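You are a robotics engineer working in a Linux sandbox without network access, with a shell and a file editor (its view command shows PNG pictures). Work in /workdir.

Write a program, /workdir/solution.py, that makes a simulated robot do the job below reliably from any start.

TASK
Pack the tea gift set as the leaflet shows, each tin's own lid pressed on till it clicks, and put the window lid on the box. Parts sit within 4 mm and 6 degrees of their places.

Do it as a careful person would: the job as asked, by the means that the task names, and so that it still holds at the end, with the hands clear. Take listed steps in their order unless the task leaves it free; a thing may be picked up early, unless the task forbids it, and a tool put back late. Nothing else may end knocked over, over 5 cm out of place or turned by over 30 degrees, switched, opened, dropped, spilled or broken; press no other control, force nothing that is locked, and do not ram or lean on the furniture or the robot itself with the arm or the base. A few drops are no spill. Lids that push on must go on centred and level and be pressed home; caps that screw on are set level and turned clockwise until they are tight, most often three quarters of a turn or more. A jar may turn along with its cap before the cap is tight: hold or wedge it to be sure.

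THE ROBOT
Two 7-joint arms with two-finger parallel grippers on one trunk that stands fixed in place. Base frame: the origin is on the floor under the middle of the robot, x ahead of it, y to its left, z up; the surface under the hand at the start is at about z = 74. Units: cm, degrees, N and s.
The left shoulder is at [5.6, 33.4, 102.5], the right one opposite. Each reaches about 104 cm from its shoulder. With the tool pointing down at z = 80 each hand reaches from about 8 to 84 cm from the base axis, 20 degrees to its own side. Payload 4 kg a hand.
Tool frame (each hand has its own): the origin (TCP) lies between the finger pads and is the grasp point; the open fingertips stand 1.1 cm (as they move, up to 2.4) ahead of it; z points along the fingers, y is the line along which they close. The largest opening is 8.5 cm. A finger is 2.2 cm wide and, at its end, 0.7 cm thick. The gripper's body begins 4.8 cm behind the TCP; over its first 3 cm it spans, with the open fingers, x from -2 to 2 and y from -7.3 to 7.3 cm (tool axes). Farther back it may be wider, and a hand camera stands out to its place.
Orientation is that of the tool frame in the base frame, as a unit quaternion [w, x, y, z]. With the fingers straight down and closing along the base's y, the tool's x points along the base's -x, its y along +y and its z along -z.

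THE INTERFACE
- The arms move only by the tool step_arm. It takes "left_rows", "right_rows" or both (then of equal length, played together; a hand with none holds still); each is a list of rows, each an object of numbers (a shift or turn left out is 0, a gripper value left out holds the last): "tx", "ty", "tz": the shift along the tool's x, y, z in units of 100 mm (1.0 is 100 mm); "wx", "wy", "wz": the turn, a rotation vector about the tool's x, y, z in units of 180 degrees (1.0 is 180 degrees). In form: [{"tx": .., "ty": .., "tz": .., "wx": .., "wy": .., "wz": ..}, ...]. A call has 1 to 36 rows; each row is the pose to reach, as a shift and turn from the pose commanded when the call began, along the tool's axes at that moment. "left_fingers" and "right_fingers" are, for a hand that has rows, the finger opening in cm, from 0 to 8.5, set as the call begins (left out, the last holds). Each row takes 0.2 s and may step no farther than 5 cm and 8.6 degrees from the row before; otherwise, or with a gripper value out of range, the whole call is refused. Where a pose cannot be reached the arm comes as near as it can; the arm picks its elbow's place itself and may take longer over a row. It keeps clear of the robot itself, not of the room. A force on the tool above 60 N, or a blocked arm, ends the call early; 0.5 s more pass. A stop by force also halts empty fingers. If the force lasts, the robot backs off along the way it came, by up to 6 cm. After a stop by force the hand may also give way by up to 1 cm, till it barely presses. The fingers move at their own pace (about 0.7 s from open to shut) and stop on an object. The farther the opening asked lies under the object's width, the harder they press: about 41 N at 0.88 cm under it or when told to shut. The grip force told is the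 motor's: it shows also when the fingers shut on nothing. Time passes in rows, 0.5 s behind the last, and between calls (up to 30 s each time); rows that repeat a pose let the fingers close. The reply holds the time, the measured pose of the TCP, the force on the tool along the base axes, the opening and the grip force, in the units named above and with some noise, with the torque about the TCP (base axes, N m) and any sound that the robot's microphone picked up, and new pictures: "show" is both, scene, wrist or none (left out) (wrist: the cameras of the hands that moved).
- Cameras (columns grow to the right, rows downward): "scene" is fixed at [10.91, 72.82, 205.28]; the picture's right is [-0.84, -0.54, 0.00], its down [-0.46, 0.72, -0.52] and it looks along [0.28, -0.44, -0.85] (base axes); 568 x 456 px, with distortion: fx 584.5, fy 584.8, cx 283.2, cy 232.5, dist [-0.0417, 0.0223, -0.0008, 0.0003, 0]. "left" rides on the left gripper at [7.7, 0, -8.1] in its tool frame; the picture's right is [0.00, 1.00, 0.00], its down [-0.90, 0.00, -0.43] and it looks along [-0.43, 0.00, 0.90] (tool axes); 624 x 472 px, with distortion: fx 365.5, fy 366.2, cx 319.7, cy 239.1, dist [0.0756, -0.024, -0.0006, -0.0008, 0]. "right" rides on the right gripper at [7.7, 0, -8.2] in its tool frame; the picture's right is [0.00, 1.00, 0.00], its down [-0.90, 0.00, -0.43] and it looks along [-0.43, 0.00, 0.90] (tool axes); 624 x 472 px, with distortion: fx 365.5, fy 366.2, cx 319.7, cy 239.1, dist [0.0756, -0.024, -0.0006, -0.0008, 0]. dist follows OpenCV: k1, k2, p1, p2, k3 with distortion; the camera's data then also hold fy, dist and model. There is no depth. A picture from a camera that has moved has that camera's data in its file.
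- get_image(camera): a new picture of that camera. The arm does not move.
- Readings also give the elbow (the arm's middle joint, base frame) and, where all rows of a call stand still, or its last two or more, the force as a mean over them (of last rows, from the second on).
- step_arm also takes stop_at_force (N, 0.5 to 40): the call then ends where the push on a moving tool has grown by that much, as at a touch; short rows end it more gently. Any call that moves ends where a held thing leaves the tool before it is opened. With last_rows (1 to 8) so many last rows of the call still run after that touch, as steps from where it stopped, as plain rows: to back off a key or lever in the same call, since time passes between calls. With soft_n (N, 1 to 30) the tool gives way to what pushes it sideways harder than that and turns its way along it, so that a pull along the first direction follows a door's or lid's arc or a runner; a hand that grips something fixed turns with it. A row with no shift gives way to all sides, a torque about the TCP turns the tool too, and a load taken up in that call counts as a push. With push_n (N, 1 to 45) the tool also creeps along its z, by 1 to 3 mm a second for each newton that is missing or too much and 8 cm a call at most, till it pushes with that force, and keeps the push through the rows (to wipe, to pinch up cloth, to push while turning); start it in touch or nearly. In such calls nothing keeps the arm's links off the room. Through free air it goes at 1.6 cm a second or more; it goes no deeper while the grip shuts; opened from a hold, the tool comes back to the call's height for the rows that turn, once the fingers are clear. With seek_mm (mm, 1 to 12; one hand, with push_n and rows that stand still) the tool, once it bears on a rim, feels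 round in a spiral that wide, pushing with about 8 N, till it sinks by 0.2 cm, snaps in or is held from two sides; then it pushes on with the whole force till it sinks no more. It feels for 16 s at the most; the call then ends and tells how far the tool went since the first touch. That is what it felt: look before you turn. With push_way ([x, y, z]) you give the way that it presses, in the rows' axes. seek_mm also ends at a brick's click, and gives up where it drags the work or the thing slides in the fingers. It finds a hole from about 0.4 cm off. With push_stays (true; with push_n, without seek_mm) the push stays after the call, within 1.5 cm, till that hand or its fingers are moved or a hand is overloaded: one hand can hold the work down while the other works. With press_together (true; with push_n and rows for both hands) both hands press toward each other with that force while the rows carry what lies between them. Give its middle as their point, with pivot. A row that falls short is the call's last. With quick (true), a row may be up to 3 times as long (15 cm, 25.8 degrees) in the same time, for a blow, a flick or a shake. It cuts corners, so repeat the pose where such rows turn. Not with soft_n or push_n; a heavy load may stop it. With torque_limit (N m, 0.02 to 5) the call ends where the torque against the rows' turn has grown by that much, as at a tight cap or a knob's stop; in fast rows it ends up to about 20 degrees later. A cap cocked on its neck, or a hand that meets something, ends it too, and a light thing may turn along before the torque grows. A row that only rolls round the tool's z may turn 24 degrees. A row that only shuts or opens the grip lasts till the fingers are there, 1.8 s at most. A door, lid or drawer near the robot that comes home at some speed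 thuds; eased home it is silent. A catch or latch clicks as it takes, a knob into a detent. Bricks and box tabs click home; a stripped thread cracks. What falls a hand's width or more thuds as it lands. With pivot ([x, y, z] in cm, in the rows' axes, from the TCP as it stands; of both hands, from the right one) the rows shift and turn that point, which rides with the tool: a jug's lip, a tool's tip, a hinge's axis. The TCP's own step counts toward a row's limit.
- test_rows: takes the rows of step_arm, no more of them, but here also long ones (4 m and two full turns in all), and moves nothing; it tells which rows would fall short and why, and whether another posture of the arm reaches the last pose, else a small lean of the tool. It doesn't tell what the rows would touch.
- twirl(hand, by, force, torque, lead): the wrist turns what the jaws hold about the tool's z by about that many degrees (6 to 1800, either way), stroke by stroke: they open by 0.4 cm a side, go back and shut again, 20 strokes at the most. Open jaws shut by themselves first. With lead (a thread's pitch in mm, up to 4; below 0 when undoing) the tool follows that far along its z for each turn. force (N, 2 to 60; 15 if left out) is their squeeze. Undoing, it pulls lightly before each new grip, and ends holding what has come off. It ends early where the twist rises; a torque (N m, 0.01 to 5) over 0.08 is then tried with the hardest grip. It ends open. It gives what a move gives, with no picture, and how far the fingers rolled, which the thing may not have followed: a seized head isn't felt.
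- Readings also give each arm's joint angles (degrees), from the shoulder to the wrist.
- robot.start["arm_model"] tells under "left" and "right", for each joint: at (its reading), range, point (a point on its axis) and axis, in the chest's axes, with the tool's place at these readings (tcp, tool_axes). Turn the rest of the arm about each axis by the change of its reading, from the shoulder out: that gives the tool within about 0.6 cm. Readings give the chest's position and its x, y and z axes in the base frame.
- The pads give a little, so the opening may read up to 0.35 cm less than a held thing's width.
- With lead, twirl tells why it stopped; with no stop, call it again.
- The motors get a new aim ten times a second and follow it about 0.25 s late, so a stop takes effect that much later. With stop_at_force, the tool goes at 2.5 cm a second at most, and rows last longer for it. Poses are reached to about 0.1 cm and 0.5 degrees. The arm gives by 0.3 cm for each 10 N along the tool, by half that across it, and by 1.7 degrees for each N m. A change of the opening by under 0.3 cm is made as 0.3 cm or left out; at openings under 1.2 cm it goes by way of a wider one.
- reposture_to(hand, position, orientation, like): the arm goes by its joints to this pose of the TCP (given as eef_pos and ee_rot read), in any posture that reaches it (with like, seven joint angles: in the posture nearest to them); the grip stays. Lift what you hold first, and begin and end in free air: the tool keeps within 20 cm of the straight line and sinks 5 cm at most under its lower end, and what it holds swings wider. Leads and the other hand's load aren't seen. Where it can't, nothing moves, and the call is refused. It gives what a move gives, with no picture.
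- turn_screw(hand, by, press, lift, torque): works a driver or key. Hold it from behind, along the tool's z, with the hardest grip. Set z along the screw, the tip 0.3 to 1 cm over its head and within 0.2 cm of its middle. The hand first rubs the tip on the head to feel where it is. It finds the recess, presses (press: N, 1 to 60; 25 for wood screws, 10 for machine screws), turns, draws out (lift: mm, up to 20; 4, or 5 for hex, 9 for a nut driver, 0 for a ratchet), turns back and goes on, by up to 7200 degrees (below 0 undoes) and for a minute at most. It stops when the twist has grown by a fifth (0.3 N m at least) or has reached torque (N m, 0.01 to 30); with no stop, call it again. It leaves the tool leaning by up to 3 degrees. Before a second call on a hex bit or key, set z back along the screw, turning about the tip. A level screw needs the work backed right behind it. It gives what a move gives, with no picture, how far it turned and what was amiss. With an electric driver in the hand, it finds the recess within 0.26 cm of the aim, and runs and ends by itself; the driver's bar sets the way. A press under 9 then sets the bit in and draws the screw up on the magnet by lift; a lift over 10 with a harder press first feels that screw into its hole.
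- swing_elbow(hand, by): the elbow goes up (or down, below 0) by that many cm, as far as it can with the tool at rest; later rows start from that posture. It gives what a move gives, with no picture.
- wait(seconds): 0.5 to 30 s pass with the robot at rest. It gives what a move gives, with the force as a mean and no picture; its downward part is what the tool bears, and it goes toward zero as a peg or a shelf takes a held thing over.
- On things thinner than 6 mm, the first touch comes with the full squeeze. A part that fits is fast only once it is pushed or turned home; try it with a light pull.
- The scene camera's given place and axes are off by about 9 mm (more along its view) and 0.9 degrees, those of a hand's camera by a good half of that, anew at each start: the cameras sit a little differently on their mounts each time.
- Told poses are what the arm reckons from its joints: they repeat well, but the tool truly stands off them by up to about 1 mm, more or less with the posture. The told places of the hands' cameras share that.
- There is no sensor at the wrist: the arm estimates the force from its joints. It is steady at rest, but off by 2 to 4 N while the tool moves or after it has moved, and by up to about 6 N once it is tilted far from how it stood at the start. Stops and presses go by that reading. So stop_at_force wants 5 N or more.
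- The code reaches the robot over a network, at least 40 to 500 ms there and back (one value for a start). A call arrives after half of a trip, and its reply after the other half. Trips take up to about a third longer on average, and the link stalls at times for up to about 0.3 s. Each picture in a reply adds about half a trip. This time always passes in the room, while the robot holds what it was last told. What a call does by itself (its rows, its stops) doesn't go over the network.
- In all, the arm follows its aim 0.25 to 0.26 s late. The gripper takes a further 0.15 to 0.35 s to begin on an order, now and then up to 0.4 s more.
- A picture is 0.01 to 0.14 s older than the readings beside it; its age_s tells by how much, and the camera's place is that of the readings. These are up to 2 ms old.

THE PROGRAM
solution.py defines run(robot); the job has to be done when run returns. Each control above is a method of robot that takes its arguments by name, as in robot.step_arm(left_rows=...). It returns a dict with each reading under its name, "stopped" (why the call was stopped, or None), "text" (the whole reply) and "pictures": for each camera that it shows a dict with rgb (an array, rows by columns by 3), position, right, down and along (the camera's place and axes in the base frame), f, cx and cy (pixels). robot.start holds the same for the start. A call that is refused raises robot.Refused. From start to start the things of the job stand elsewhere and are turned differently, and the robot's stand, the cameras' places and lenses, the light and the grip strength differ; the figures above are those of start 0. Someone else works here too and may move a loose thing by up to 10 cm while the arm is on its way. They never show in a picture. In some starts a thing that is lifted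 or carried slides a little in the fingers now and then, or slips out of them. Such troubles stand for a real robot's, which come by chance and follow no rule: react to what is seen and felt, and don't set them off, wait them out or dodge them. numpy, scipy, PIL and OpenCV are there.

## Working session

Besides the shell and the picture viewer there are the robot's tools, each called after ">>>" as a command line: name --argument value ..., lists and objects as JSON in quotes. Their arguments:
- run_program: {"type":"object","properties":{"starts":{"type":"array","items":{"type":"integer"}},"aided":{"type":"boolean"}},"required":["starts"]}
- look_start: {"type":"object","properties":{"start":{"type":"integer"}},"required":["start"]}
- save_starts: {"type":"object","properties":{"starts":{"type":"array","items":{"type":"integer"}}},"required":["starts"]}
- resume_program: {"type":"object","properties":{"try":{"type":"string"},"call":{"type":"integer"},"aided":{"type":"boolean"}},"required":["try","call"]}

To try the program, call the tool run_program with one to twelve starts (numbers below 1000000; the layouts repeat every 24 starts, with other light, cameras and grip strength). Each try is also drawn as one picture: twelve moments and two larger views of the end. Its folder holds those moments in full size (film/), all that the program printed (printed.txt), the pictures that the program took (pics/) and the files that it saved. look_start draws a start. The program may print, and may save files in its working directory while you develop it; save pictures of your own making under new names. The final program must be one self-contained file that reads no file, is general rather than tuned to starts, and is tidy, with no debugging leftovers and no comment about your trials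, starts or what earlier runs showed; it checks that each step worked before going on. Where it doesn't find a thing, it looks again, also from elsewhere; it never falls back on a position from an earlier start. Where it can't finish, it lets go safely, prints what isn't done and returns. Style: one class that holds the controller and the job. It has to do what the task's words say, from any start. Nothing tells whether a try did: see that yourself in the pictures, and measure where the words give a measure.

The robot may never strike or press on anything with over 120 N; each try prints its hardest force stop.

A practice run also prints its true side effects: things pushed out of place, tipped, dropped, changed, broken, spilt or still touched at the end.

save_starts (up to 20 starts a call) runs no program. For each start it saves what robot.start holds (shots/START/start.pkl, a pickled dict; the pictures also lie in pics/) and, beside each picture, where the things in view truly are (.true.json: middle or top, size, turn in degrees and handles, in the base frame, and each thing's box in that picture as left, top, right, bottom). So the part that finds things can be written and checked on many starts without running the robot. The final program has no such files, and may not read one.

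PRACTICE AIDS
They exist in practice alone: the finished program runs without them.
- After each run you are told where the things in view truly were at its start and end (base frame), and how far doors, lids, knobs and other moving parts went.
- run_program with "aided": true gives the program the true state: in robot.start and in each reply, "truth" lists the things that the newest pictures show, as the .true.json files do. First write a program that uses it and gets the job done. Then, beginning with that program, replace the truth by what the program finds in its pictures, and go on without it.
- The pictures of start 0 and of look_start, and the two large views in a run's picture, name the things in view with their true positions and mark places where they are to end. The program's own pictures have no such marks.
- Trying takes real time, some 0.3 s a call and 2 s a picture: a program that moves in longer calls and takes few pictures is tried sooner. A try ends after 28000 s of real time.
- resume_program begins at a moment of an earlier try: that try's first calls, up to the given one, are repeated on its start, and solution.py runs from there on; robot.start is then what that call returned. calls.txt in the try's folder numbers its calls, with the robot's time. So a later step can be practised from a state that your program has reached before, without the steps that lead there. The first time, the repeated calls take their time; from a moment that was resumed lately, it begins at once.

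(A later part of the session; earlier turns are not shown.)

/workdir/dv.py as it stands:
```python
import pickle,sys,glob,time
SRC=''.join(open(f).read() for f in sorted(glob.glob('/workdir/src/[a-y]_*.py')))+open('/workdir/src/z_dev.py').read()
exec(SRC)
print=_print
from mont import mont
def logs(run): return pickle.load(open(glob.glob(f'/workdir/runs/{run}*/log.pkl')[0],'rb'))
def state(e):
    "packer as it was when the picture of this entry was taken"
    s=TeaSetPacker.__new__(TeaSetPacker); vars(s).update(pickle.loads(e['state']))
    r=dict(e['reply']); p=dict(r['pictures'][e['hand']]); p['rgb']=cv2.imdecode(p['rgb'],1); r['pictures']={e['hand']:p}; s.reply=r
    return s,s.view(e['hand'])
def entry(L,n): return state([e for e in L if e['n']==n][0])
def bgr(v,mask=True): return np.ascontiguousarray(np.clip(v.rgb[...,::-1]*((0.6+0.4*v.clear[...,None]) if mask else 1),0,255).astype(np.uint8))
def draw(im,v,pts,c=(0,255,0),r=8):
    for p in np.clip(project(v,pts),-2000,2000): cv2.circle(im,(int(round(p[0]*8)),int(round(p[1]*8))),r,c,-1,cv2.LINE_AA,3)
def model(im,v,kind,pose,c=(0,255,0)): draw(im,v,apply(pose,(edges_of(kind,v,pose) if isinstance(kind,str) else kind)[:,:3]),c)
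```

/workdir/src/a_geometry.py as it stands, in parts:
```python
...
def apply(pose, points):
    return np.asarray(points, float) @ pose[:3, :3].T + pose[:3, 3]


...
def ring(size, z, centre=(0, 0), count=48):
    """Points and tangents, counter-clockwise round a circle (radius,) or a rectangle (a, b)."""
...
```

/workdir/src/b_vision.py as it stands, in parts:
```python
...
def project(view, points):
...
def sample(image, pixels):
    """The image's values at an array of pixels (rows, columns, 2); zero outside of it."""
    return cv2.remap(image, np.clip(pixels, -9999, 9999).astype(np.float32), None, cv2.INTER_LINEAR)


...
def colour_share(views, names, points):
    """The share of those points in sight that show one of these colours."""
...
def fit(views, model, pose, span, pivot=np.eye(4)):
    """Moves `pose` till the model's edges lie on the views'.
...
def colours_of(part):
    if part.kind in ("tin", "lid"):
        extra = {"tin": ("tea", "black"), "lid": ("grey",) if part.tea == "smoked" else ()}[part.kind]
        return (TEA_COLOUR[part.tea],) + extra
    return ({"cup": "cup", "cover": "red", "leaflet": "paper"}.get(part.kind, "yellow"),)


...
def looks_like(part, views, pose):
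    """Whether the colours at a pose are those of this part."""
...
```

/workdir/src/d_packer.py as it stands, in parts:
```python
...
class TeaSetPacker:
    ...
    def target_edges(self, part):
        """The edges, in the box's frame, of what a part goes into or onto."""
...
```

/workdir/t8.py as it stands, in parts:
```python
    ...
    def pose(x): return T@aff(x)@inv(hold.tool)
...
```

```bash
cd /workdir; cut -c1-230 runs/015_start1/dev.txt | head -150
```

```text
[8 35] calib left [ 0.29  0.12 -0.99 -0.08 -0.33 -0.   -0.08] [-0.14 -0.06  0.  ] dyaw -0.2 tilt 0.0/0
[17 77] calib right [-0.08 -0.22  0.18  0.14 -0.2  -0.48  0.07] [ 0.05 -0.16  0.  ] dyaw -0.1 tilt 0.0/0
[17 77] TAKE foam insert left tilt 21 from [66.81 50.57 74.  ] cost 5.7
[22 105]   load q 1.00 moved [ 0.2  -0.05 -0.03] [ 0.1 -0.1 -0. ] | fit [-0.2  -0.06 -0.03] dyaw -0.4 tilt 0.1/1 | before [ 0.   -0.03  0.  ] dyaw -0.4 tilt 0.0/1 gap 5.68
[24 111]   load q 0.98 moved [-0.07 -0.07 -0.  ] [ 0.2  0.2 -0.3] | fit [-0.21 -0.13  0.07] dyaw -0.5 tilt 0.3/1 | before [-0.13 -0.2   0.08] dyaw -0.1 tilt 0.2/1 gap 5.68
[24 111]   target box-true [-0.16 -0.05  0.  ] dyaw -0.1 tilt 0.0/0 | local [0. 0.] | local-true 
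[28 123]     left at [56.99  4.22 77.47] e [0.06 0.01 0.36] F [0.3, -2.9, 2.3] : touch 
[28 123]   load q 1.00 moved [ 0.02  0.03 -0.06] [0.  0.2 0. ] | fit [-0.19 -0.14 -0.05] dyaw 0.0 tilt 0.1/1 | before [-0.22 -0.11  0.01] dyaw -0.0 tilt 0.2/1 gap 5.64
[29 125] TAKE jasmine tin right tilt 28 from [ 73.18 -12.24  74.  ] cost 5.8
[35 143]   load q 0.61 moved [ 0.01 -0.13 -0.05] [-0.  0. -0.] | fit [ 0.07 -0.2  -0.05] tilt 0.0/0 | before [-0.01 -0.1   0.  ] tilt 0.0/0 gap 5.0
[37 148]   load q 0.74 moved [-0.01  0.04  0.06] [ 0. -0. -0.] | fit [ 0.01 -0.14  0.01] tilt 0.4/0 | before [ 0.04 -0.16  0.  ] tilt 0.4/0 gap 5.0
[37 148]   target box-true [ 0.07 -0.17  0.  ] dyaw -0.3 tilt 0.0/0 | local [0.04 0.01] | local-true [ 0.01 -0.17  0.  ] dyaw -0.3 tilt 0.0/0
[39 154]     right at [60.22 12.88 79.83] e [-0.02  0.03  0.35] F [-0.5, -0.8, 4.8]  
[39 154]   load q 0.63 moved [-0.    0.05  0.01] [-0.  0.  0.] | fit [ 0.02 -0.2  -0.04] tilt 0.3/0 | before [ 0.05 -0.23  0.  ] tilt 0.3/0 gap 5.0
[40 157]     right at [60.22 12.87 79.83] e [-0.02  0.02  0.35] F [0.6, -1.2, 0.8]  
[40 157] TAKE oolong tin left tilt 0 from [40.56  1.52 74.  ] cost 4.3
[46 176]   load q 0.95 moved [-0.07 -0.09 -0.12] [0. 0. 0.] | fit [-0.19  0.12 -0.12] tilt 0.0/0 | before [-0.08  0.09  0.  ] tilt 0.0/0 gap 5.0
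[48 182]   load q 0.91 moved [-0.05  0.06 -0.01] [-0. -0.  0.] | fit [-0.14 -0.16 -0.11] tilt 0.2/0 | before [ 0.   -0.14  0.02] tilt 0.2/0 gap 5.0
[48 182]   target box-true [-0.04 -0.07  0.  ] dyaw -0.3 tilt 0.0/0 | local [0.02 0.01] | local-true [-0.12 -0.06  0.  ] dyaw -0.3 tilt 0.0/0
[50 189]     left at [60.7   6.76 79.54] e [ 0.04 -0.06  0.35] F [1.1, -0.4, 2.8] ): touch 
[50 189]   load q 0.67 moved [-0.05  0.09  0.03] [-0. -0.  0.] | fit [-0.21 -0.14 -0.09] tilt 0.0/0 | before [-0.06 -0.14 -0.  ] tilt 0.0/0 gap 5.0
[51 191] TAKE rose tin right tilt 21 from [ 81.69 -21.43  74.  ] cost 5.5
[57 208]   load q 0.72 moved [-0.01 -0.23 -0.04] [-0.  0. -0.] | fit [-0.04 -0.27 -0.04] tilt 0.0/1 | before [-0.13 -0.05  0.  ] tilt 0.0/1 gap 4.96
[60 215]   load q 0.74 moved [-0.07 -0.01 -0.1 ] [-0. -0. -0.] | fit [-0.02 -0.24 -0.15] tilt 0.3/0 | before [ 0.04 -0.18 -0.02] tilt 0.3/0 gap 4.96
[60 215]   target box-true [ 0.05 -0.19  0.  ] dyaw -0.2 tilt 0.0/0 | local [0.04 0.01] | local-true [-0.01 -0.17  0.  ] dyaw -0.2 tilt 0.0/0
[62 221]     right at [60.23 -0.1  79.77] e [0.03 0.05 0.34] F [-0.8, 1.1, 4.0]  
[62 221]   load q 0.73 moved [-0.06 -0.03 -0.05] [-0. -0. -0.] | fit [-0.03 -0.3  -0.09] tilt 0.1/1 | before [ 0.01 -0.23 -0.01] tilt 0.1/1 gap 4.96
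[63 224]     right at [60.22 -0.11 79.77] e [0.02 0.04 0.34] F [-0.2, 1.2, -0.5]  
[63 224] TAKE smoked tin left tilt 7 from [61.29 31.59 74.  ] cost 5.5
[69 240]   load q 0.63 moved [-0.13 -0.07 -0.1 ] [-0. -0.  0.] | fit [-0.26 -0.03 -0.1 ] tilt 0.0/0 | before [-0.11 -0.02  0.  ] tilt 0.0/0 gap 4.96
[71 245]   load q 0.69 moved [ 0.07  0.03 -0.02] [ 0.  0. -0.] | fit [-0.28 -0.03 -0.13] tilt 0.2/0 | before [-0.25 -0.08 -0.01] tilt 0.2/0 gap 4.96
[71 245]   target box-true [-0.25 -0.05  0.  ] dyaw -0.3 tilt 0.0/0 | local [0.06 0.07] | local-true [-0.19  0.02  0.  ] dyaw -0.3 tilt 0.0/0
[73 251]     left at [60.39 -6.18 79.66] e [-0.06 -0.01  0.35] F [0.5, -0.5, 1.9] ): touch 
[73 251]   load q 0.59 moved [ 0.1   0.03 -0.01] [ 0.  0. -0.] | fit [-0.19  0.04 -0.11] tilt 0.2/0 | before [-0.19 -0.   -0.  ] tilt 0.2/0 gap 4.96
[74 254] TAKE jasmine lid left tilt 0 from [69.98 32.83 74.  ] cost 5.9
[79 267]   load q 0.99 moved [-0.01 -0.07  0.03] [ 0.  -0.8 -0. ] | fit [-0.14 -0.06 -0.02] tilt 0.8/0 | before [-0.09 -0.   -0.05] tilt 0.0/0 gap 4.91
[81 272]   load q 0.98 moved [ 0.   -0.02  0.02] [ 0.  -0.2  0. ] | fit [-0.18 -0.08  0.03] tilt 0.9/0 | before [-0.16 -0.08 -0.01] tilt 0.1/0 gap 4.91
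[81 272]   target box-true [-0.25 -0.02  0.  ] dyaw -0.4 tilt 0.0/0 | local [-0.1   0.05] | local-true [-0.28 -0.09 -0.  ] tilt 0.0/0
[83 276]     left at [60.55 13.48 81.07] e [-0.03 -0.01  0.39] F [0.8, -0.3, 2.2] : touch 
[83 276]   load q 0.92 moved [ 0.06 -0.01  0.05] [ 0.  -0.4  0. ] | fit [-0.19 -0.13  0.07] tilt 1.1/0 | before [-0.21 -0.1  -0.01] tilt 0.1/0 gap 4.91
[88 284]     left at [60.57 13.42 82.38] e [0.05 0.01 0.48] F [-1.2, -0.1, 2.8] : touch 
[90 287]     left at [60.7  13.39 82.2 ] e [ 0.18 -0.02  1.32] F [-5.3, 0.5, 21.8]  {'heard': 'snap'}
[90 287] TAKE oolong lid right tilt 7 from [ 54.   -21.15  74.  ] cost 6.0
[96 304]   load q 0.95 moved [ 0.05 -0.23  0.04] [-0.  -0.8 -0. ] | fit [ 0.08 -0.15 -0.01] tilt 0.8/0 | before [-0.1   0.01 -0.05] tilt 0.0/0 gap 5.04
[98 308]   load q 0.94 moved [-0.04  0.07 -0.02] [ 0.   0.2 -0. ] | fit [ 0.09 -0.21  0.01] tilt 1.0/0 | before [ 0.15 -0.25 -0.01] tilt 0.3/0 gap 5.04
[98 308]   target box-true [-0.01 -0.15  0.  ] dyaw -0.3 tilt 0.0/0 | local [-0.    0.03] | local-true [ 0.01 -0.13 -0.  ] tilt 0.0/0
[100 313]     right at [60.57  6.63 81.2 ] e [0.04 0.02 0.36] F [1.2, 0.3, 2.2] ): touch 
[100 313]   load q 0.93 moved [-0.05  0.05 -0.01] [0.  0.5 0. ] | fit [ 0.1  -0.18 -0.01] tilt 0.5/0 | before [ 0.15 -0.21 -0.04] tilt 0.1/0 gap 5.04
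[105 322]     right at [61.33  7.09 82.56] e [0.08 0.02 0.57] F [0.8, -2.0, 2.4] ): touch 
[108 326]     right at [61.46  7.15 82.36] e [0.21 0.08 1.8 ] F [-5.5, -5.8, 24.7]  {'heard': 'snap'}
[108 326] TAKE rose lid left tilt 35 from [85.61 34.49 74.  ] cost 7.3
!! rose lid: it isn't where it was
[112 340] TAKE rose lid left tilt 35 from [85.54 34.48 74.  ] cost 7.3
!! rose lid: it isn't where it was
[114 346] TAKE rose lid left tilt 35 from [85.54 34.47 74.  ] cost 7.3
!! rose lid: it isn't where it was
[116 351] TAKE rose lid left tilt 35 from [85.57 34.49 74.  ] cost 7.3
!! rose lid: it isn't where it was
[118 357] TAKE rose lid left tilt 35 from [85.55 34.45 74.  ] cost 7.3
!! rose lid: it isn't where it was
[120 363] TAKE rose lid left tilt 35 from [85.54 34.47 74.  ] cost 7.3
[124 374]   load q 0.96 moved [-0.04 -0.11 -0.19] [-0.   2.7 -0. ] | fit [-0.27 -0.1  -0.24] tilt 2.7/0 | before [-0.22 -0.01 -0.05] tilt 0.0/0 gap 5.04
[127 381]   load q 0.83 moved [ 0.03 -0.    0.09] [ 0.  -1.3 -0. ] | fit [-0.19  0.04 -0.1 ] tilt 1.5/0 | before [-0.2   0.05 -0.  ] tilt 0.1/0 gap 5.04
[127 381]   target box-true [-0.15  0.03  0.  ] dyaw -0.3 tilt 0.0/0 | local [-0.01  0.06] | local-true [-0.17 -0.02 -0.  ] tilt 0.0/0
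[129 385]     left at [60.15  0.95 81.33] e [0.11 0.02 0.49] F [0.5, 1.5, 2.9] : touch 
[129 385]   load q 0.90 moved [ 0.   -0.02  0.01] [ 0.  -0.7  0. ] | fit [-0.18 -0.02 -0.09] tilt 1.8/1 | before [-0.16 -0.01  0.09] tilt 0.2/1 gap 5.04
[135 396]     left at [60.78  0.15 82.22] e [ 0.15 -0.13  1.32] F [-3.8, 2.7, 18.6]  {'heard': 'snap'}
[135 396] TAKE smoked lid left tilt 14 from [72.68  3.99 74.  ] cost 6.6
[140 408]   load q 0.96 moved [ 0.02 -0.15 -0.03] [-0.  -0.8  0. ] | fit [-0.17  0.01 -0.08] tilt 0.8/0 | before [-0.08  0.13 -0.05] tilt 0.0/0 gap 4.96
[142 412]   load q 0.97 moved [ 0.03 -0.04 -0.01] [-0. -0.  0.] | fit [-0.17 -0.02  0.02] tilt 0.5/0 | before [-0.16  0.04  0.06] tilt 0.4/0 gap 4.96
!! smoked lid: its place isn't free
[144 420]     left at [41.91  6.28 76.61] e [-0.01 -0.06  0.32] F [-1.2, 0.9, 4.6] ): touch 
[147 426] TAKE smoked lid right tilt 0 from [42.01  5.84 74.  ] cost 5.7
[152 443]   load q 0.97 moved [ 0.03 -0.11  0.03] [-0.  -0.7  0. ] | fit [ 0.04 -0.2  -0.02] tilt 0.7/0 | before [-0.07 -0.18 -0.05] tilt 0.0/0 gap 5.04
[154 447]   load q 0.97 moved [ 0.05 -0.08 -0.  ] [-0.  -0.3  0. ] | fit [ 0.07 -0.21  0.04] tilt 0.5/0 | before [-0.03 -0.21  0.01] tilt 0.5/0 gap 5.04
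[154 447]   target box-true [ 0.17 -0.17  0.  ] dyaw -0.8 tilt 0.0/0 | local [0.02 0.16] | local-true [ 0.05 -0.16 -0.  ] tilt 0.0/0
[156 452]     right at [60.8  -6.32 81.09] e [0.04 0.05 0.38] F [-1.1, -1.8, 7.6]  
[156 452]   load q 0.87 moved [ 0.1  -0.08  0.09] [-0.  -1.1  0. ] | fit [ 0.13 -0.18  0.1 ] tilt 1.9/0 | before [-0.   -0.2  -0.02] tilt 0.2/0 gap 5.04
[157 454]     right at [60.8  -6.33 81.1 ] e [0.04 0.04 0.39] F [0.4, -0.5, 0.7]  
[161 461]     right at [60.89 -6.42 82.42] e [0.04 0.04 0.52] F [-0.9, 0.1, 0.8] ): touch 
[164 465]     right at [61.01 -6.37 82.25] e [0.16 0.09 1.83] F [-5.6, -3.0, 27.5]  {'heard': 'snap'}
[164 465] TAKE cup 1 left tilt 0 from [46.12 35.19 74.  ] cost 6.0
[170 480]   load q 0.95 moved [ 0.03 -0.09  0.1 ] [-0. -0. -0.] | fit [-0.16 -0.14  0.1 ] tilt 0.0/1 | before [-0.16 -0.04  0.  ] tilt 0.0/1 gap 4.35
[172 485]   load q 0.96 moved [ 0.06 -0.02  0.05] [ 0. -0.  0.] | fit [-0.18 -0.09  0.12] tilt 0.2/1 | before [-0.22 -0.01 -0.03] tilt 0.2/1 gap 4.35
[172 485]   target box-true [-0.18 -0.    0.  ] dyaw -0.7 tilt 0.0/0 | local [0.01 0.02] | local-true [-0.28 -0.08  0.  ] dyaw -0.7 tilt 0.0/0
[174 491]     left at [54.37 13.94 79.27] e [ 0.03 -0.02  0.33] F [-0.7, -1.7, 3.3] ): touch 
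[174 491]   load q 0.75 moved [ 0.03 -0.02  0.  ] [-0. -0.  0.] | fit [-0.19 -0.1   0.08] tilt 0.3/1 | before [-0.21 -0.04 -0.02] tilt 0.3/1 gap 4.35
[175 493] TAKE cup 2 right tilt 0 from [ 63.25 -20.74  74.  ] cost 5.8
[181 509]   load q 0.92 moved [ 0.1  -0.15  0.07] [-0.  0. -0.] | fit [ 0.13 -0.15  0.07] tilt 0.0/1 | before [-0.04 -0.09  0.  ] tilt 0.0/1 gap 4.52
[183 514]   load q 0.91 moved [-0.03  0.01 -0.03] [-0.  0. -0.] | fit [ 0.02 -0.23  0.04] tilt 0.0/1 | before [-0.03 -0.28 -0.01] tilt 0.0/1 gap 4.48
[183 514]   target box-true [ 0.07 -0.08  0.  ] dyaw -0.0 tilt 0.0/0 | local [0.06 0.01] | local-true [ 0.02 -0.17  0.  ] dyaw -0.0 tilt 0.0/0
[185 520]     right at [54.25  8.23 79.3 ] e [-0.03  0.06  0.33] F [-1.5, -0.2, 5.6]  
[185 520]   load q 0.83 moved [-0.04 -0.03  0.02] [ 0. -0. -0.] | fit [ 0.07 -0.2   0.07] tilt 0.2/1 | before [-0.   -0.21 -0.02] tilt 0.2/1 gap 4.48
[186 522]     right at [54.25  8.22 79.31] e [-0.03  0.05  0.34] F [-0.2, 0.3, 0.9]  
[186 522] TAKE cup 3 left tilt 0 from [43.14 15.31 74.  ] cost 5.3
[192 540]   load q 0.97 moved [ 0.01 -0.09  0.08] [ 0.  0. -0.] | fit [-0.14 -0.03  0.08] tilt 0.0/1 | before [-0.08  0.04  0.  ] tilt 0.0/1 gap 4.35
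[194 544]   load q 0.93 moved [ 0.02  0.01 -0.  ] [-0.  0.  0.] | fit [-0.1  -0.13  0.08] tilt 0.1/1 | before [-0.13 -0.13  0.  ] tilt 0.1/1 gap 4.35
[194 544]   target box-true [-0.17  0.06  0.  ] dyaw -0.1 tilt 0.0/0 | local [0.07 0.02] | local-true [-0.2  -0.03  0.  ] dyaw -0.1 tilt 0.0/0
[196 550]     left at [54.32  2.43 79.28] e [ 0.05 -0.01  0.32] F [-0.7, 1.0, 2.9] ): touch 
[196 550]   load q 0.70 moved [-0.08 -0.01 -0.05] [0. 0. 0.] | fit [-0.21 -0.01  0.  ] tilt 0.3/0 | before [-0.15 -0.05 -0.03] tilt 0.3/0 gap 4.35
[197 552] TAKE scoop right tilt 0 from [ 45.37 -10.47  74.  ] cost 7.5
[203 572]   load q 0.90 moved [0.12 0.03 0.13] [-0.  -1.4 -0. ] | fit [ 0.07 -0.04  0.08] dyaw 0.6 tilt 1.4/0 | before [ 0.14 -0.11 -0.05] dyaw 0.6 tilt 0.0/0 gap 2.67
[205 576]   load q 0.81 moved [-0.01 -0.06  0.02] [ 0.   0.8 -0. ] | fit [ 0.06 -0.1   0.19] dyaw 0.1 tilt 0.6/0 | before [ 0.   -0.2   0.04] dyaw 0.1 tilt 0.1/0 gap 2.67
[205 576]   target box-true [ 0.05 -0.13  0.  ] dyaw -0.2 tilt 0.0/0 | local [0.09 0.08] | local-true [ 0.05 -0.15  0.  ] dyaw -0.3 tilt 0.0/0
[207 581]   load q 0.77 moved [ 0.01 -0.07  0.02] [ 0.   0.9 -0. ] | fit [ 0.08 -0.11  0.07] dyaw 0.6 tilt 0.4/0 | before [ 0.01 -0.24 -0.08] dyaw 0.6 tilt 0.1/0 gap 2.67
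[208 584] TAKE window lid right tilt 0 from [ 64.02 -41.01  74.  ] cost 9.8
[213 596]   load q 0.76 moved [-0.1  -0.1  -0.24] [0.1 0.2 0. ] | fit [-0.14 -0.08 -0.29] dyaw 0.4 tilt 0.2/0 | before [-0.04 -0.   -0.05] dyaw 0.4 tilt 0.0/0 gap 1.4
[215 603]   load q 0.98 moved [-0.06  0.    0.24] [ 0.  -0.3  0.1] | fit [ 0.07 -0.19  0.02] dyaw -0.4 tilt 0.1/0 | before [ 0.08 -0.03  0.02] dyaw -0.5 tilt 0.1/0 gap 1.4
!! window lid: the box isn't where it was
[217 613]     right at [ 54.08 -20.86  81.3 ] e [0.02 0.06 0.52] F [-0.3, 0.2, 1.3] d): touch 
[220 619] TAKE window lid right tilt 0 from [ 54.03 -21.01  74.  ] cost 9.7
[224 628]   load q 0.76 moved [-0.08 -0.11 -0.21] [ 0.1  0.2 -0. ] | fit [-0.11 -0.1  -0.26] dyaw 0.0 tilt 0.3/0 | before [-0.04  0.02 -0.05] dyaw 0.1 tilt 0.0/0 gap 1.4
[226 634]   load q 0.98 moved [-0.06  0.01  0.2 ] [-0.  -0.2  0.1] | fit [ 0.11 -0.17  0.02] dyaw -0.3 tilt 0.3/0 | before [ 0.12 -0.03  0.02] dyaw -0.4 tilt 0.2/0 gap 1.4
!! window lid: the box isn't where it was
[228 643]     right at [ 54.08 -20.92  81.28] e [ 0.02 -0.01  0.49] F [0.1, -0.3, 2.0] d): touch 
[231 650] TAKE window lid right tilt 0 from [ 54.11 -21.12  74.  ] cost 9.7
[235 658]   load q 0.98 moved [ 0.01 -0.2  -0.  ] [-0.  -0.1 -0.1] | fit [-0.1  -0.16 -0.05] dyaw -0.5 tilt 0.1/0 | before [-0.1   0.04 -0.05] dyaw -0.4 tilt 0.0/0 gap 1.4
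[237 665]   load q 0.98 moved [-0.14  0.12  0.  ] [0.2 0.1 0.1] | fit [ 0.14 -0.16  0.03] dyaw 0.4 tilt 0.4/0 | before [ 0.24 -0.03  0.03] dyaw 0.4 tilt 0.3/0 gap 1.4
!! window lid: the box isn't where it was
[239 675]     right at [ 54.17 -20.88  81.28] e [0.07 0.02 0.31] F [-1.3, 0.5, 1.2] d): touch 
[242 680] TAKE window lid right tilt 0 from [ 54.21 -21.07  74.  ] cost 9.7
[246 689]   load q 0.75 moved [-0.1 -0.1 -0.2] [ 0.1  0.3 -0.2] | fit [-0.12 -0.03 -0.25] dyaw -0.2 tilt 0.3/0 | before [-0.04  0.08 -0.05] dyaw -0.0 tilt 0.0/0 gap 1.4
[248 696]   load q 0.98 moved [-0.02 -0.01  0.19] [-0.  -0.3 -0.1] | fit [ 0.03 -0.17 -0.04] dyaw 0.2 tilt 0.4/0 | before [ 0.04 -0.04 -0.03] dyaw 0.6 tilt 0.3/0 gap 1.4
!! window lid: the box isn't where it was
[250 705]     right at [ 54.09 -20.87  81.28] e [0.02 0.04 0.48] F [-0.5, 1.6, 1.8] d): touch 
[253 711] TAKE window lid right tilt 0 from [ 54.14 -21.04  74.  ] cost 9.7
[257 720]   load q 0.74 moved [-0.14 -0.12 -0.22] [ 0.1  0.3 -0.2] | fit [-0.1  -0.01 -0.27] dyaw 0.4 tilt 0.3/0 | before [ 0.02  0.11 -0.05] dyaw 0.6 tilt 0.0/0 gap 1.4
[259 726]   load q 0.98 moved [-0.01  0.03  0.25] [ 0.1 -0.3 -0. ] | fit [ 0.08 -0.17  0.01] dyaw 0.4 tilt 0.4/0 | before [ 0.12 -0.03 -0.02] dyaw 0.7 tilt 0.3/0 gap 1.4
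!! window lid: the box isn't where it was
[261 736]     right at [ 54.07 -20.91  81.27] e [0.   0.02 0.52] F [0.8, 0.1, 1.9] d): touch 
[264 742] TAKE window lid right tilt 0 from [ 54.04 -21.1   74.  ] cost 9.7
[268 751]   load q 0.76 moved [-0.14 -0.11 -0.2 ] [ 0.   0.4 -0.1] | fit [-0.18 -0.04 -0.25] dyaw -0.5 tilt 0.4/0 | before [-0.06  0.07 -0.05] dyaw -0.4 tilt 0.0/0 gap 1.4
[270 757]   load q 0.98 moved [-0.04 -0.    0.21] [ 0.1 -0.3  0.1] | fit [ 0.06 -0.19  0.04] dyaw -0.2 tilt 0.3/0 | before [ 0.06 -0.02  0.03] dyaw -0.2 tilt 0.3/0 gap 1.4
!! window lid: the box isn't where it was
[272 767]     right at [ 54.1  -20.87  81.26] e [0.03 0.02 0.5 ] F [-0.6, -0.1, 1.0] d): touch 
!! Stopped: the window lid couldn't be packed
[276 777] END ['window lid'] cpu 32
```

```bash
cd /workdir && cat mont.py | head -20; rm -f view/a.png; cat > t10.py <<'E'
from dv import *
L=logs('015_start1'); print([e['n'] for e in L])
ims=[]
s,v=entry(L,110); im=bgr(v); p=s.lids['rose']; f=fit([v],'lid',p.pose,(0.8,0.8,0,0,0,0)); print(f.quality,looks_like(p,[v],f.pose)); model(im,v,'lid',f.pose); ims.append(im)
s,v=entry(L,142); im=bgr(v); model(im,v,s.target_edges(s.load.part),s.box.pose); ims.append(im)
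s,v=entry(L,215); im=bgr(v); model(im,v,'box',s.box.pose); ims.append(im)
s,v=entry(L,213); im=bgr(v);  ims.append(im)
cv2.imwrite('view/a.png',np.vstack([np.hstack(ims[:2]),np.hstack(ims[2:])]))
E
python3 t10.py
```

```text
import sys,cv2,numpy as np
def mont(files,out,cols=3,scale=1.0):
    ims=[cv2.imread(f) if isinstance(f,str) else f for f in files]
    h=max(i.shape[0] for i in ims); w=max(i.shape[1] for i in ims)
    rows=(len(ims)+cols-1)//cols
    M=np.zeros((rows*h,cols*w,3),np.uint8)
    for k,i in enumerate(ims):
        i=i.copy()
        if isinstance(files[k],str): cv2.putText(i,files[k].split('/')[-1][:-4],(4,16),0,0.55,(255,255,255),2)
        M[k//cols*h:k//cols*h+i.shape[0],k%cols*w:k%cols*w+i.shape[1]]=i
    if scale!=1: M=cv2.resize(M,None,fx=scale,fy=scale,interpolation=cv2.INTER_CUBIC if scale>1 else cv2.INTER_AREA)
    cv2.imwrite(out,M)
if __name__=='__main__':
    mont(sys.argv[4:],sys.argv[1],int(sys.argv[2]),float(sys.argv[3]))
[2, 3, 4, 5, 6, 7, 8, 11, 12, 13, 14, 15, 16, 17, 19, 22, 24, 28, 32, 35, 37, 39, 43, 46, 48, 50, 54, 57, 60, 62, 66, 69, 71, 73, 76, 79, 81, 83, 93, 96, 98, 100, 111, 112, 113, 114, 115, 116, 117, 118, 119, 120, 121, 124, 127, 129, 137, 140, 142, 147, 149, 152, 154, 156, 167, 170, 172, 174, 178, 181, 183, 185, 189, 192, 194, 196, 200, 203, 205, 207, 210, 213, 215, 220, 221, 224, 226, 231, 232, 235, 237, 242, 243, 246, 248, 253, 254, 257, 259, 264, 265, 268, 270, 275]Traceback (most recent call last):
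  File "/workdir/t10.py", line 4, in <module>
    s,v=entry(L,110); im=bgr(v); p=s.lids['rose']; f=fit([v],'lid',p.pose,(0.8,0.8,0,0,0,0)); print(f.quality,looks_like(p,[v],f.pose)); model(im,v,'lid',f.pose); ims.append(im)
        ~~~~~^^^^^^^
  File "/workdir/dv.py", line 12, in entry
    def entry(L,n): return state([e for e in L if e['n']==n][0])
                                 ~~~~~~~~~~~~~~~~~~~~~~~~~~~^^^
IndexError: list index out of range
```

View /workdir/view/a.png

```text
The path /workdir/view/a.png does not exist. Please provide a valid path.
```

```bash
cd /workdir && sed -i 's/entry(L,110)/entry(L,111)/' t10.py && python3 t10.py
```

```text
[2, 3, 4, 5, 6, 7, 8, 11, 12, 13, 14, 15, 16, 17, 19, 22, 24, 28, 32, 35, 37, 39, 43, 46, 48, 50, 54, 57, 60, 62, 66, 69, 71, 73, 76, 79, 81, 83, 93, 96, 98, 100, 111, 112, 113, 114, 115, 116, 117, 118, 119, 120, 121, 124, 127, 129, 137, 140, 142, 147, 149, 152, 154, 156, 167, 170, 172, 174, 178, 181, 183, 185, 189, 192, 194, 196, 200, 203, 205, 207, 210, 213, 215, 220, 221, 224, 226, 231, 232, 235, 237, 242, 243, 246, 248, 253, 254, 257, 259, 264, 265, 268, 270, 275]
0.9 True
```

View /workdir/view/a.png

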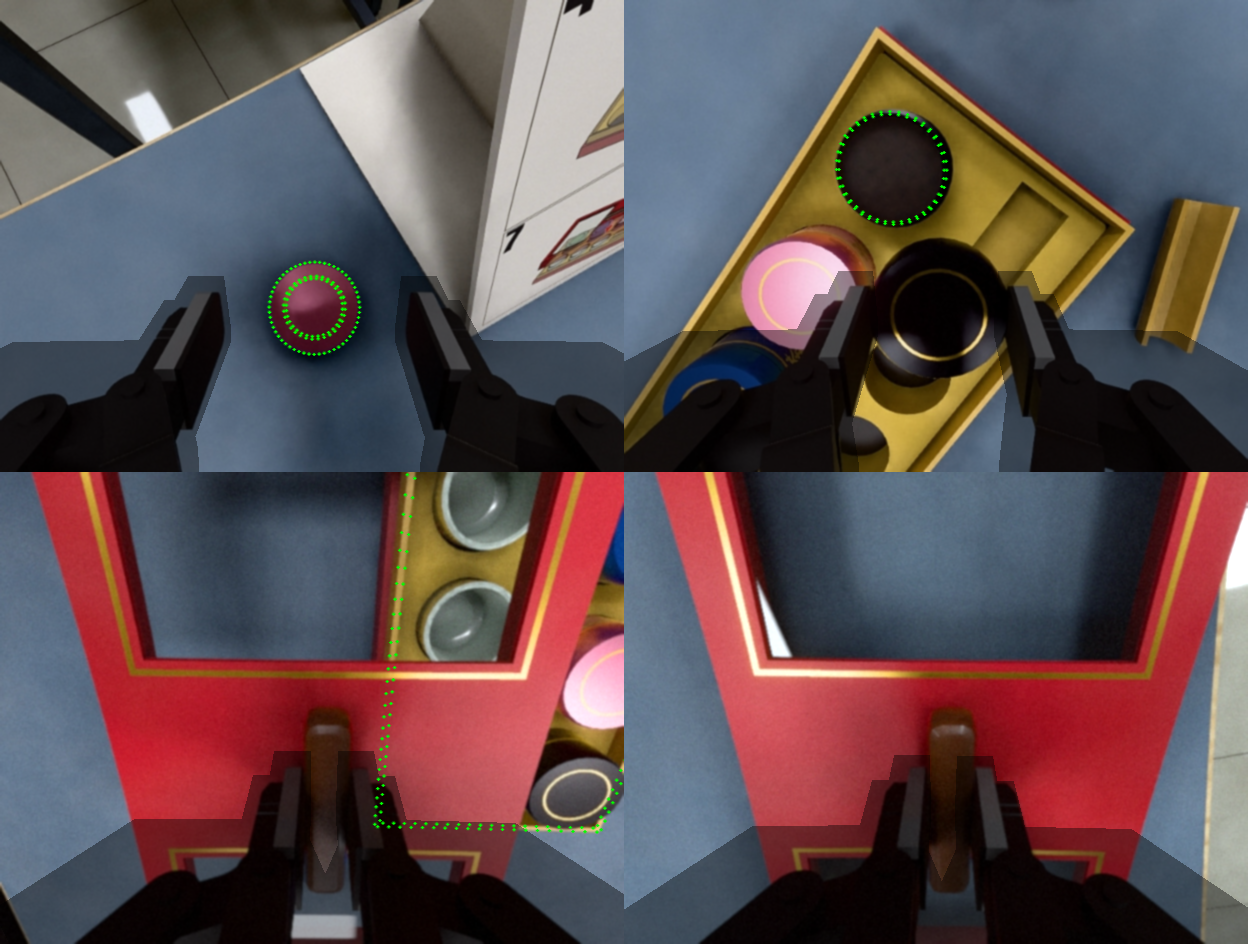

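```bash
cd /workdir && cat > t10.py <<'E'
from dv import *
for run in ('015_start1','015_start4'):
  L=logs(run)
  for e in L:
    s,v=state(e)
    if s.load or s.box.pose is None: continue
    for p in s.lids.values():
        if p.pose is None: continue
        px=project(v,p.pose[:3,3][None])[0]
        if abs(px[0]-320)<60 and abs(px[1]-280)<100 and norm(v.camera[:3,3]-p.pose[:3,3])<26:
            f=fit([v],'lid',p.pose,(0.8,0.8,0,0,0,0))
            face=apply(f.pose,np.vstack([ring((r,),1.3)[0] for r in (.5,.9,1.2)]))
            h=sample(v.hsv,project(v,face)[None])[0]
            print(e['n'],p.tea,f'{f.quality:.2f}',np.percentile(h,[10,50,90],axis=0).T.ravel(),[round(float(colour_share([v],colours_of(q),face)),2) for q in s.lids.values()])
E
python3 t10.py; cut -c1-200 runs/015_start4/dev.txt | grep -E "TAKE|!!|snap|target" | head -40
```

```text
76 jasmine 0.97 [133.1  135.79 136.91   0.29   0.32   0.39   1.01   1.02   1.02] [1.0, 0.0, 0.0, 0.0]
93 oolong 1.00 [214.64 215.11 215.86   0.96   0.98   0.99   0.39   0.42   0.44] [0.0, 1.0, 0.0, 0.0]
111 rose 0.90 [339.27 341.85 344.33   0.47   0.61   0.77   0.3    0.41   0.59] [0.0, 0.0, 0.52, 0.0]
113 rose 0.95 [339.56 342.38 344.8    0.47   0.61   0.75   0.3    0.41   0.59] [0.0, 0.0, 0.49, 0.0]
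115 rose 0.99 [339.86 342.53 345.03   0.47   0.61   0.76   0.3    0.41   0.59] [0.0, 0.0, 0.47, 0.0]
117 rose 0.96 [339.57 342.54 344.58   0.47   0.62   0.75   0.3    0.39   0.58] [0.0, 0.0, 0.48, 0.0]
119 rose 0.95 [340.48 343.05 344.74   0.48   0.64   0.77   0.3    0.4    0.58] [0.0, 0.0, 0.44, 0.0]
121 rose 0.93 [338.99 341.51 344.61   0.46   0.59   0.74   0.3    0.42   0.58] [0.0, 0.0, 0.53, 0.0]
137 smoked 0.97 [238.54 271.74 302.76   0.05   0.1    0.29   0.08   0.25   0.47] [0.0, 0.0, 0.0, 1.0]
149 smoked 1.00 [285.07 335.2  354.04   0.3    0.55   0.73   0.01   0.02   0.03] [0.0, 0.0, 0.0, 1.0]
76 jasmine 0.97 [131.44 132.06 132.71   0.43   0.5    0.53   0.7    0.88   0.98] [1.0, 0.0, 0.0, 0.0]
92 oolong 1.00 [214.8  215.4  216.08   0.97   0.98   0.99   0.4    0.42   0.45] [0.0, 1.0, 0.0, 0.0]
109 rose 0.82 [317.08 320.3  324.34   0.09   0.1    0.13   0.92   0.93   0.93] [0.0, 0.0, 1.0, 0.0]
125 smoked 0.99 [ 21.33 342.26 357.66   0.35   0.52   0.72   0.01   0.01   0.02] [0.0, 0.0, 0.0, 1.0]
136 smoked 0.99 [ 16.42 333.39 356.98   0.25   0.5    0.72   0.01   0.01   0.02] [0.0, 0.0, 0.0, 1.0]
147 smoked 1.00 [ 28.18 319.33 357.66   0.26   0.48   0.74   0.01   0.01   0.02] [0.0, 0.0, 0.0, 1.0]
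158 smoked 0.98 [ 18.36 326.25 357.08   0.3    0.5    0.7    0.01   0.01   0.02] [0.0, 0.0, 0.0, 1.0]
169 smoked 1.00 [ 10.22 322.56 356.72   0.31   0.55   0.75   0.01   0.01   0.02] [0.0, 0.0, 0.0, 1.0]
180 smoked 1.00 [ 16.83 304.63 356.72   0.25   0.51   0.71   0.01   0.01   0.02] [0.0, 0.0, 0.0, 1.0]
[17 74] TAKE foam insert left tilt 21 from [54.09 47.64 74.  ] cost 5.5
[24 106]   target box-true [-0.06 -0.06  0.  ] dyaw 0.4 tilt 0.0/0 | local [0. 0.] | local-true 
[29 120] TAKE jasmine tin right tilt 28 from [ 62.62 -25.92  74.  ] cost 5.5
[37 141]   target box-true [ 0.01 -0.01  0.  ] dyaw -0.5 tilt 0.0/0 | local [ 0.03 -0.02] | local-true [ 0.04 -0.03  0.  ] dyaw 0.5 tilt 0.0/0
[40 149] TAKE oolong tin left tilt 7 from [72.45 11.02 74.  ] cost 5.4
[48 171]   target box-true [-0.06 -0.09  0.  ] dyaw -0.5 tilt 0.0/0 | local [ 0.02 -0.02] | local-true [-0.03 -0.01  0.  ] dyaw 0.5 tilt 0.0/0
[51 179] TAKE rose tin right tilt 7 from [ 71.37 -11.69  74.  ] cost 5.1
[59 200]   target box-true [ 0.01 -0.15  0.  ] dyaw -0.5 tilt 0.0/0 | local [-0.01 -0.02] | local-true [ 0.   -0.07  0.  ] dyaw 0.5 tilt 0.0/0
[62 207] TAKE smoked tin left tilt 35 from [75.62 32.35 74.  ] cost 5.9
[71 231]   target box-true [-0.04 -0.    0.  ] dyaw -0.5 tilt 0.0/0 | local [-0.04 -0.05] | local-true [-0.08  0.05  0.  ] dyaw 0.5 tilt 0.0/0
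[74 239] TAKE jasmine lid left tilt 0 from [36.98 29.54 74.  ] cost 5.3
[81 257]   target box-true [-0.04 -0.09  0.  ] dyaw -0.3 tilt 0.0/0 | local [0.01 0.05] | local-true [-0.12 -0.05  0.  ] tilt 0.0/0
[89 270]     left at [61.19 11.81 82.22] e [ 0.11 -0.04  0.84] F [-3.5, 0.6, 14.9]  {'heard': 'snap'}
[89 270] TAKE oolong lid right tilt 7 from [ 56.45 -17.97  74.  ] cost 6.0
[97 290]   target box-true [ 0.04 -0.01  0.  ] dyaw -0.4 tilt 0.0/0 | local [ 0.02 -0.06] | local-true [-0.03 -0.08  0.  ] tilt 0.0/0
[106 304]     right at [61.87  5.72 82.39] e [0.16 0.11 1.9 ] F [-5.1, -2.5, 24.1]  {'heard': 'snap'}
[106 304] TAKE rose lid left tilt 0 from [53.73 23.18 74.  ] cost 5.9
[114 326]   target box-true [ 0.01 -0.    0.  ] dyaw -0.2 tilt 0.0/0 | local [-0.04 -0.06] | local-true [-0.13 -0.07  0.  ] tilt 0.0/0
[122 340]     left at [61.64 -1.39 82.19] e [ 0.17 -0.02  1.29] F [-3.9, 3.4, 17.7]  {'heard': 'snap'}
[122 340] TAKE smoked lid right tilt 0 from [ 71.32 -27.01  74.  ] cost 6.0
!! smoked lid: its place isn't free
[135 376] TAKE smoked lid right tilt 0 from [45.    0.05 74.  ] cost 5.7
!! smoked lid: its place isn't free
[146 406] TAKE smoked lid right tilt 0 from [44.97 -0.04 74.  ] cost 5.7
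!! smoked lid: its place isn't free
[157 435] TAKE smoked lid right tilt 0 from [44.98  0.06 74.  ] cost 5.7
!! smoked lid: its place isn't free
[168 464] TAKE smoked lid right tilt 0 from [44.99  0.04 74.  ] cost 5.7
!! smoked lid: its place isn't free
[179 494] TAKE smoked lid right tilt 0 from [45.04 -0.01 74.  ] cost 5.7
!! smoked lid: its place isn't free
!! Stopped: the smoked lid couldn't be packed
```

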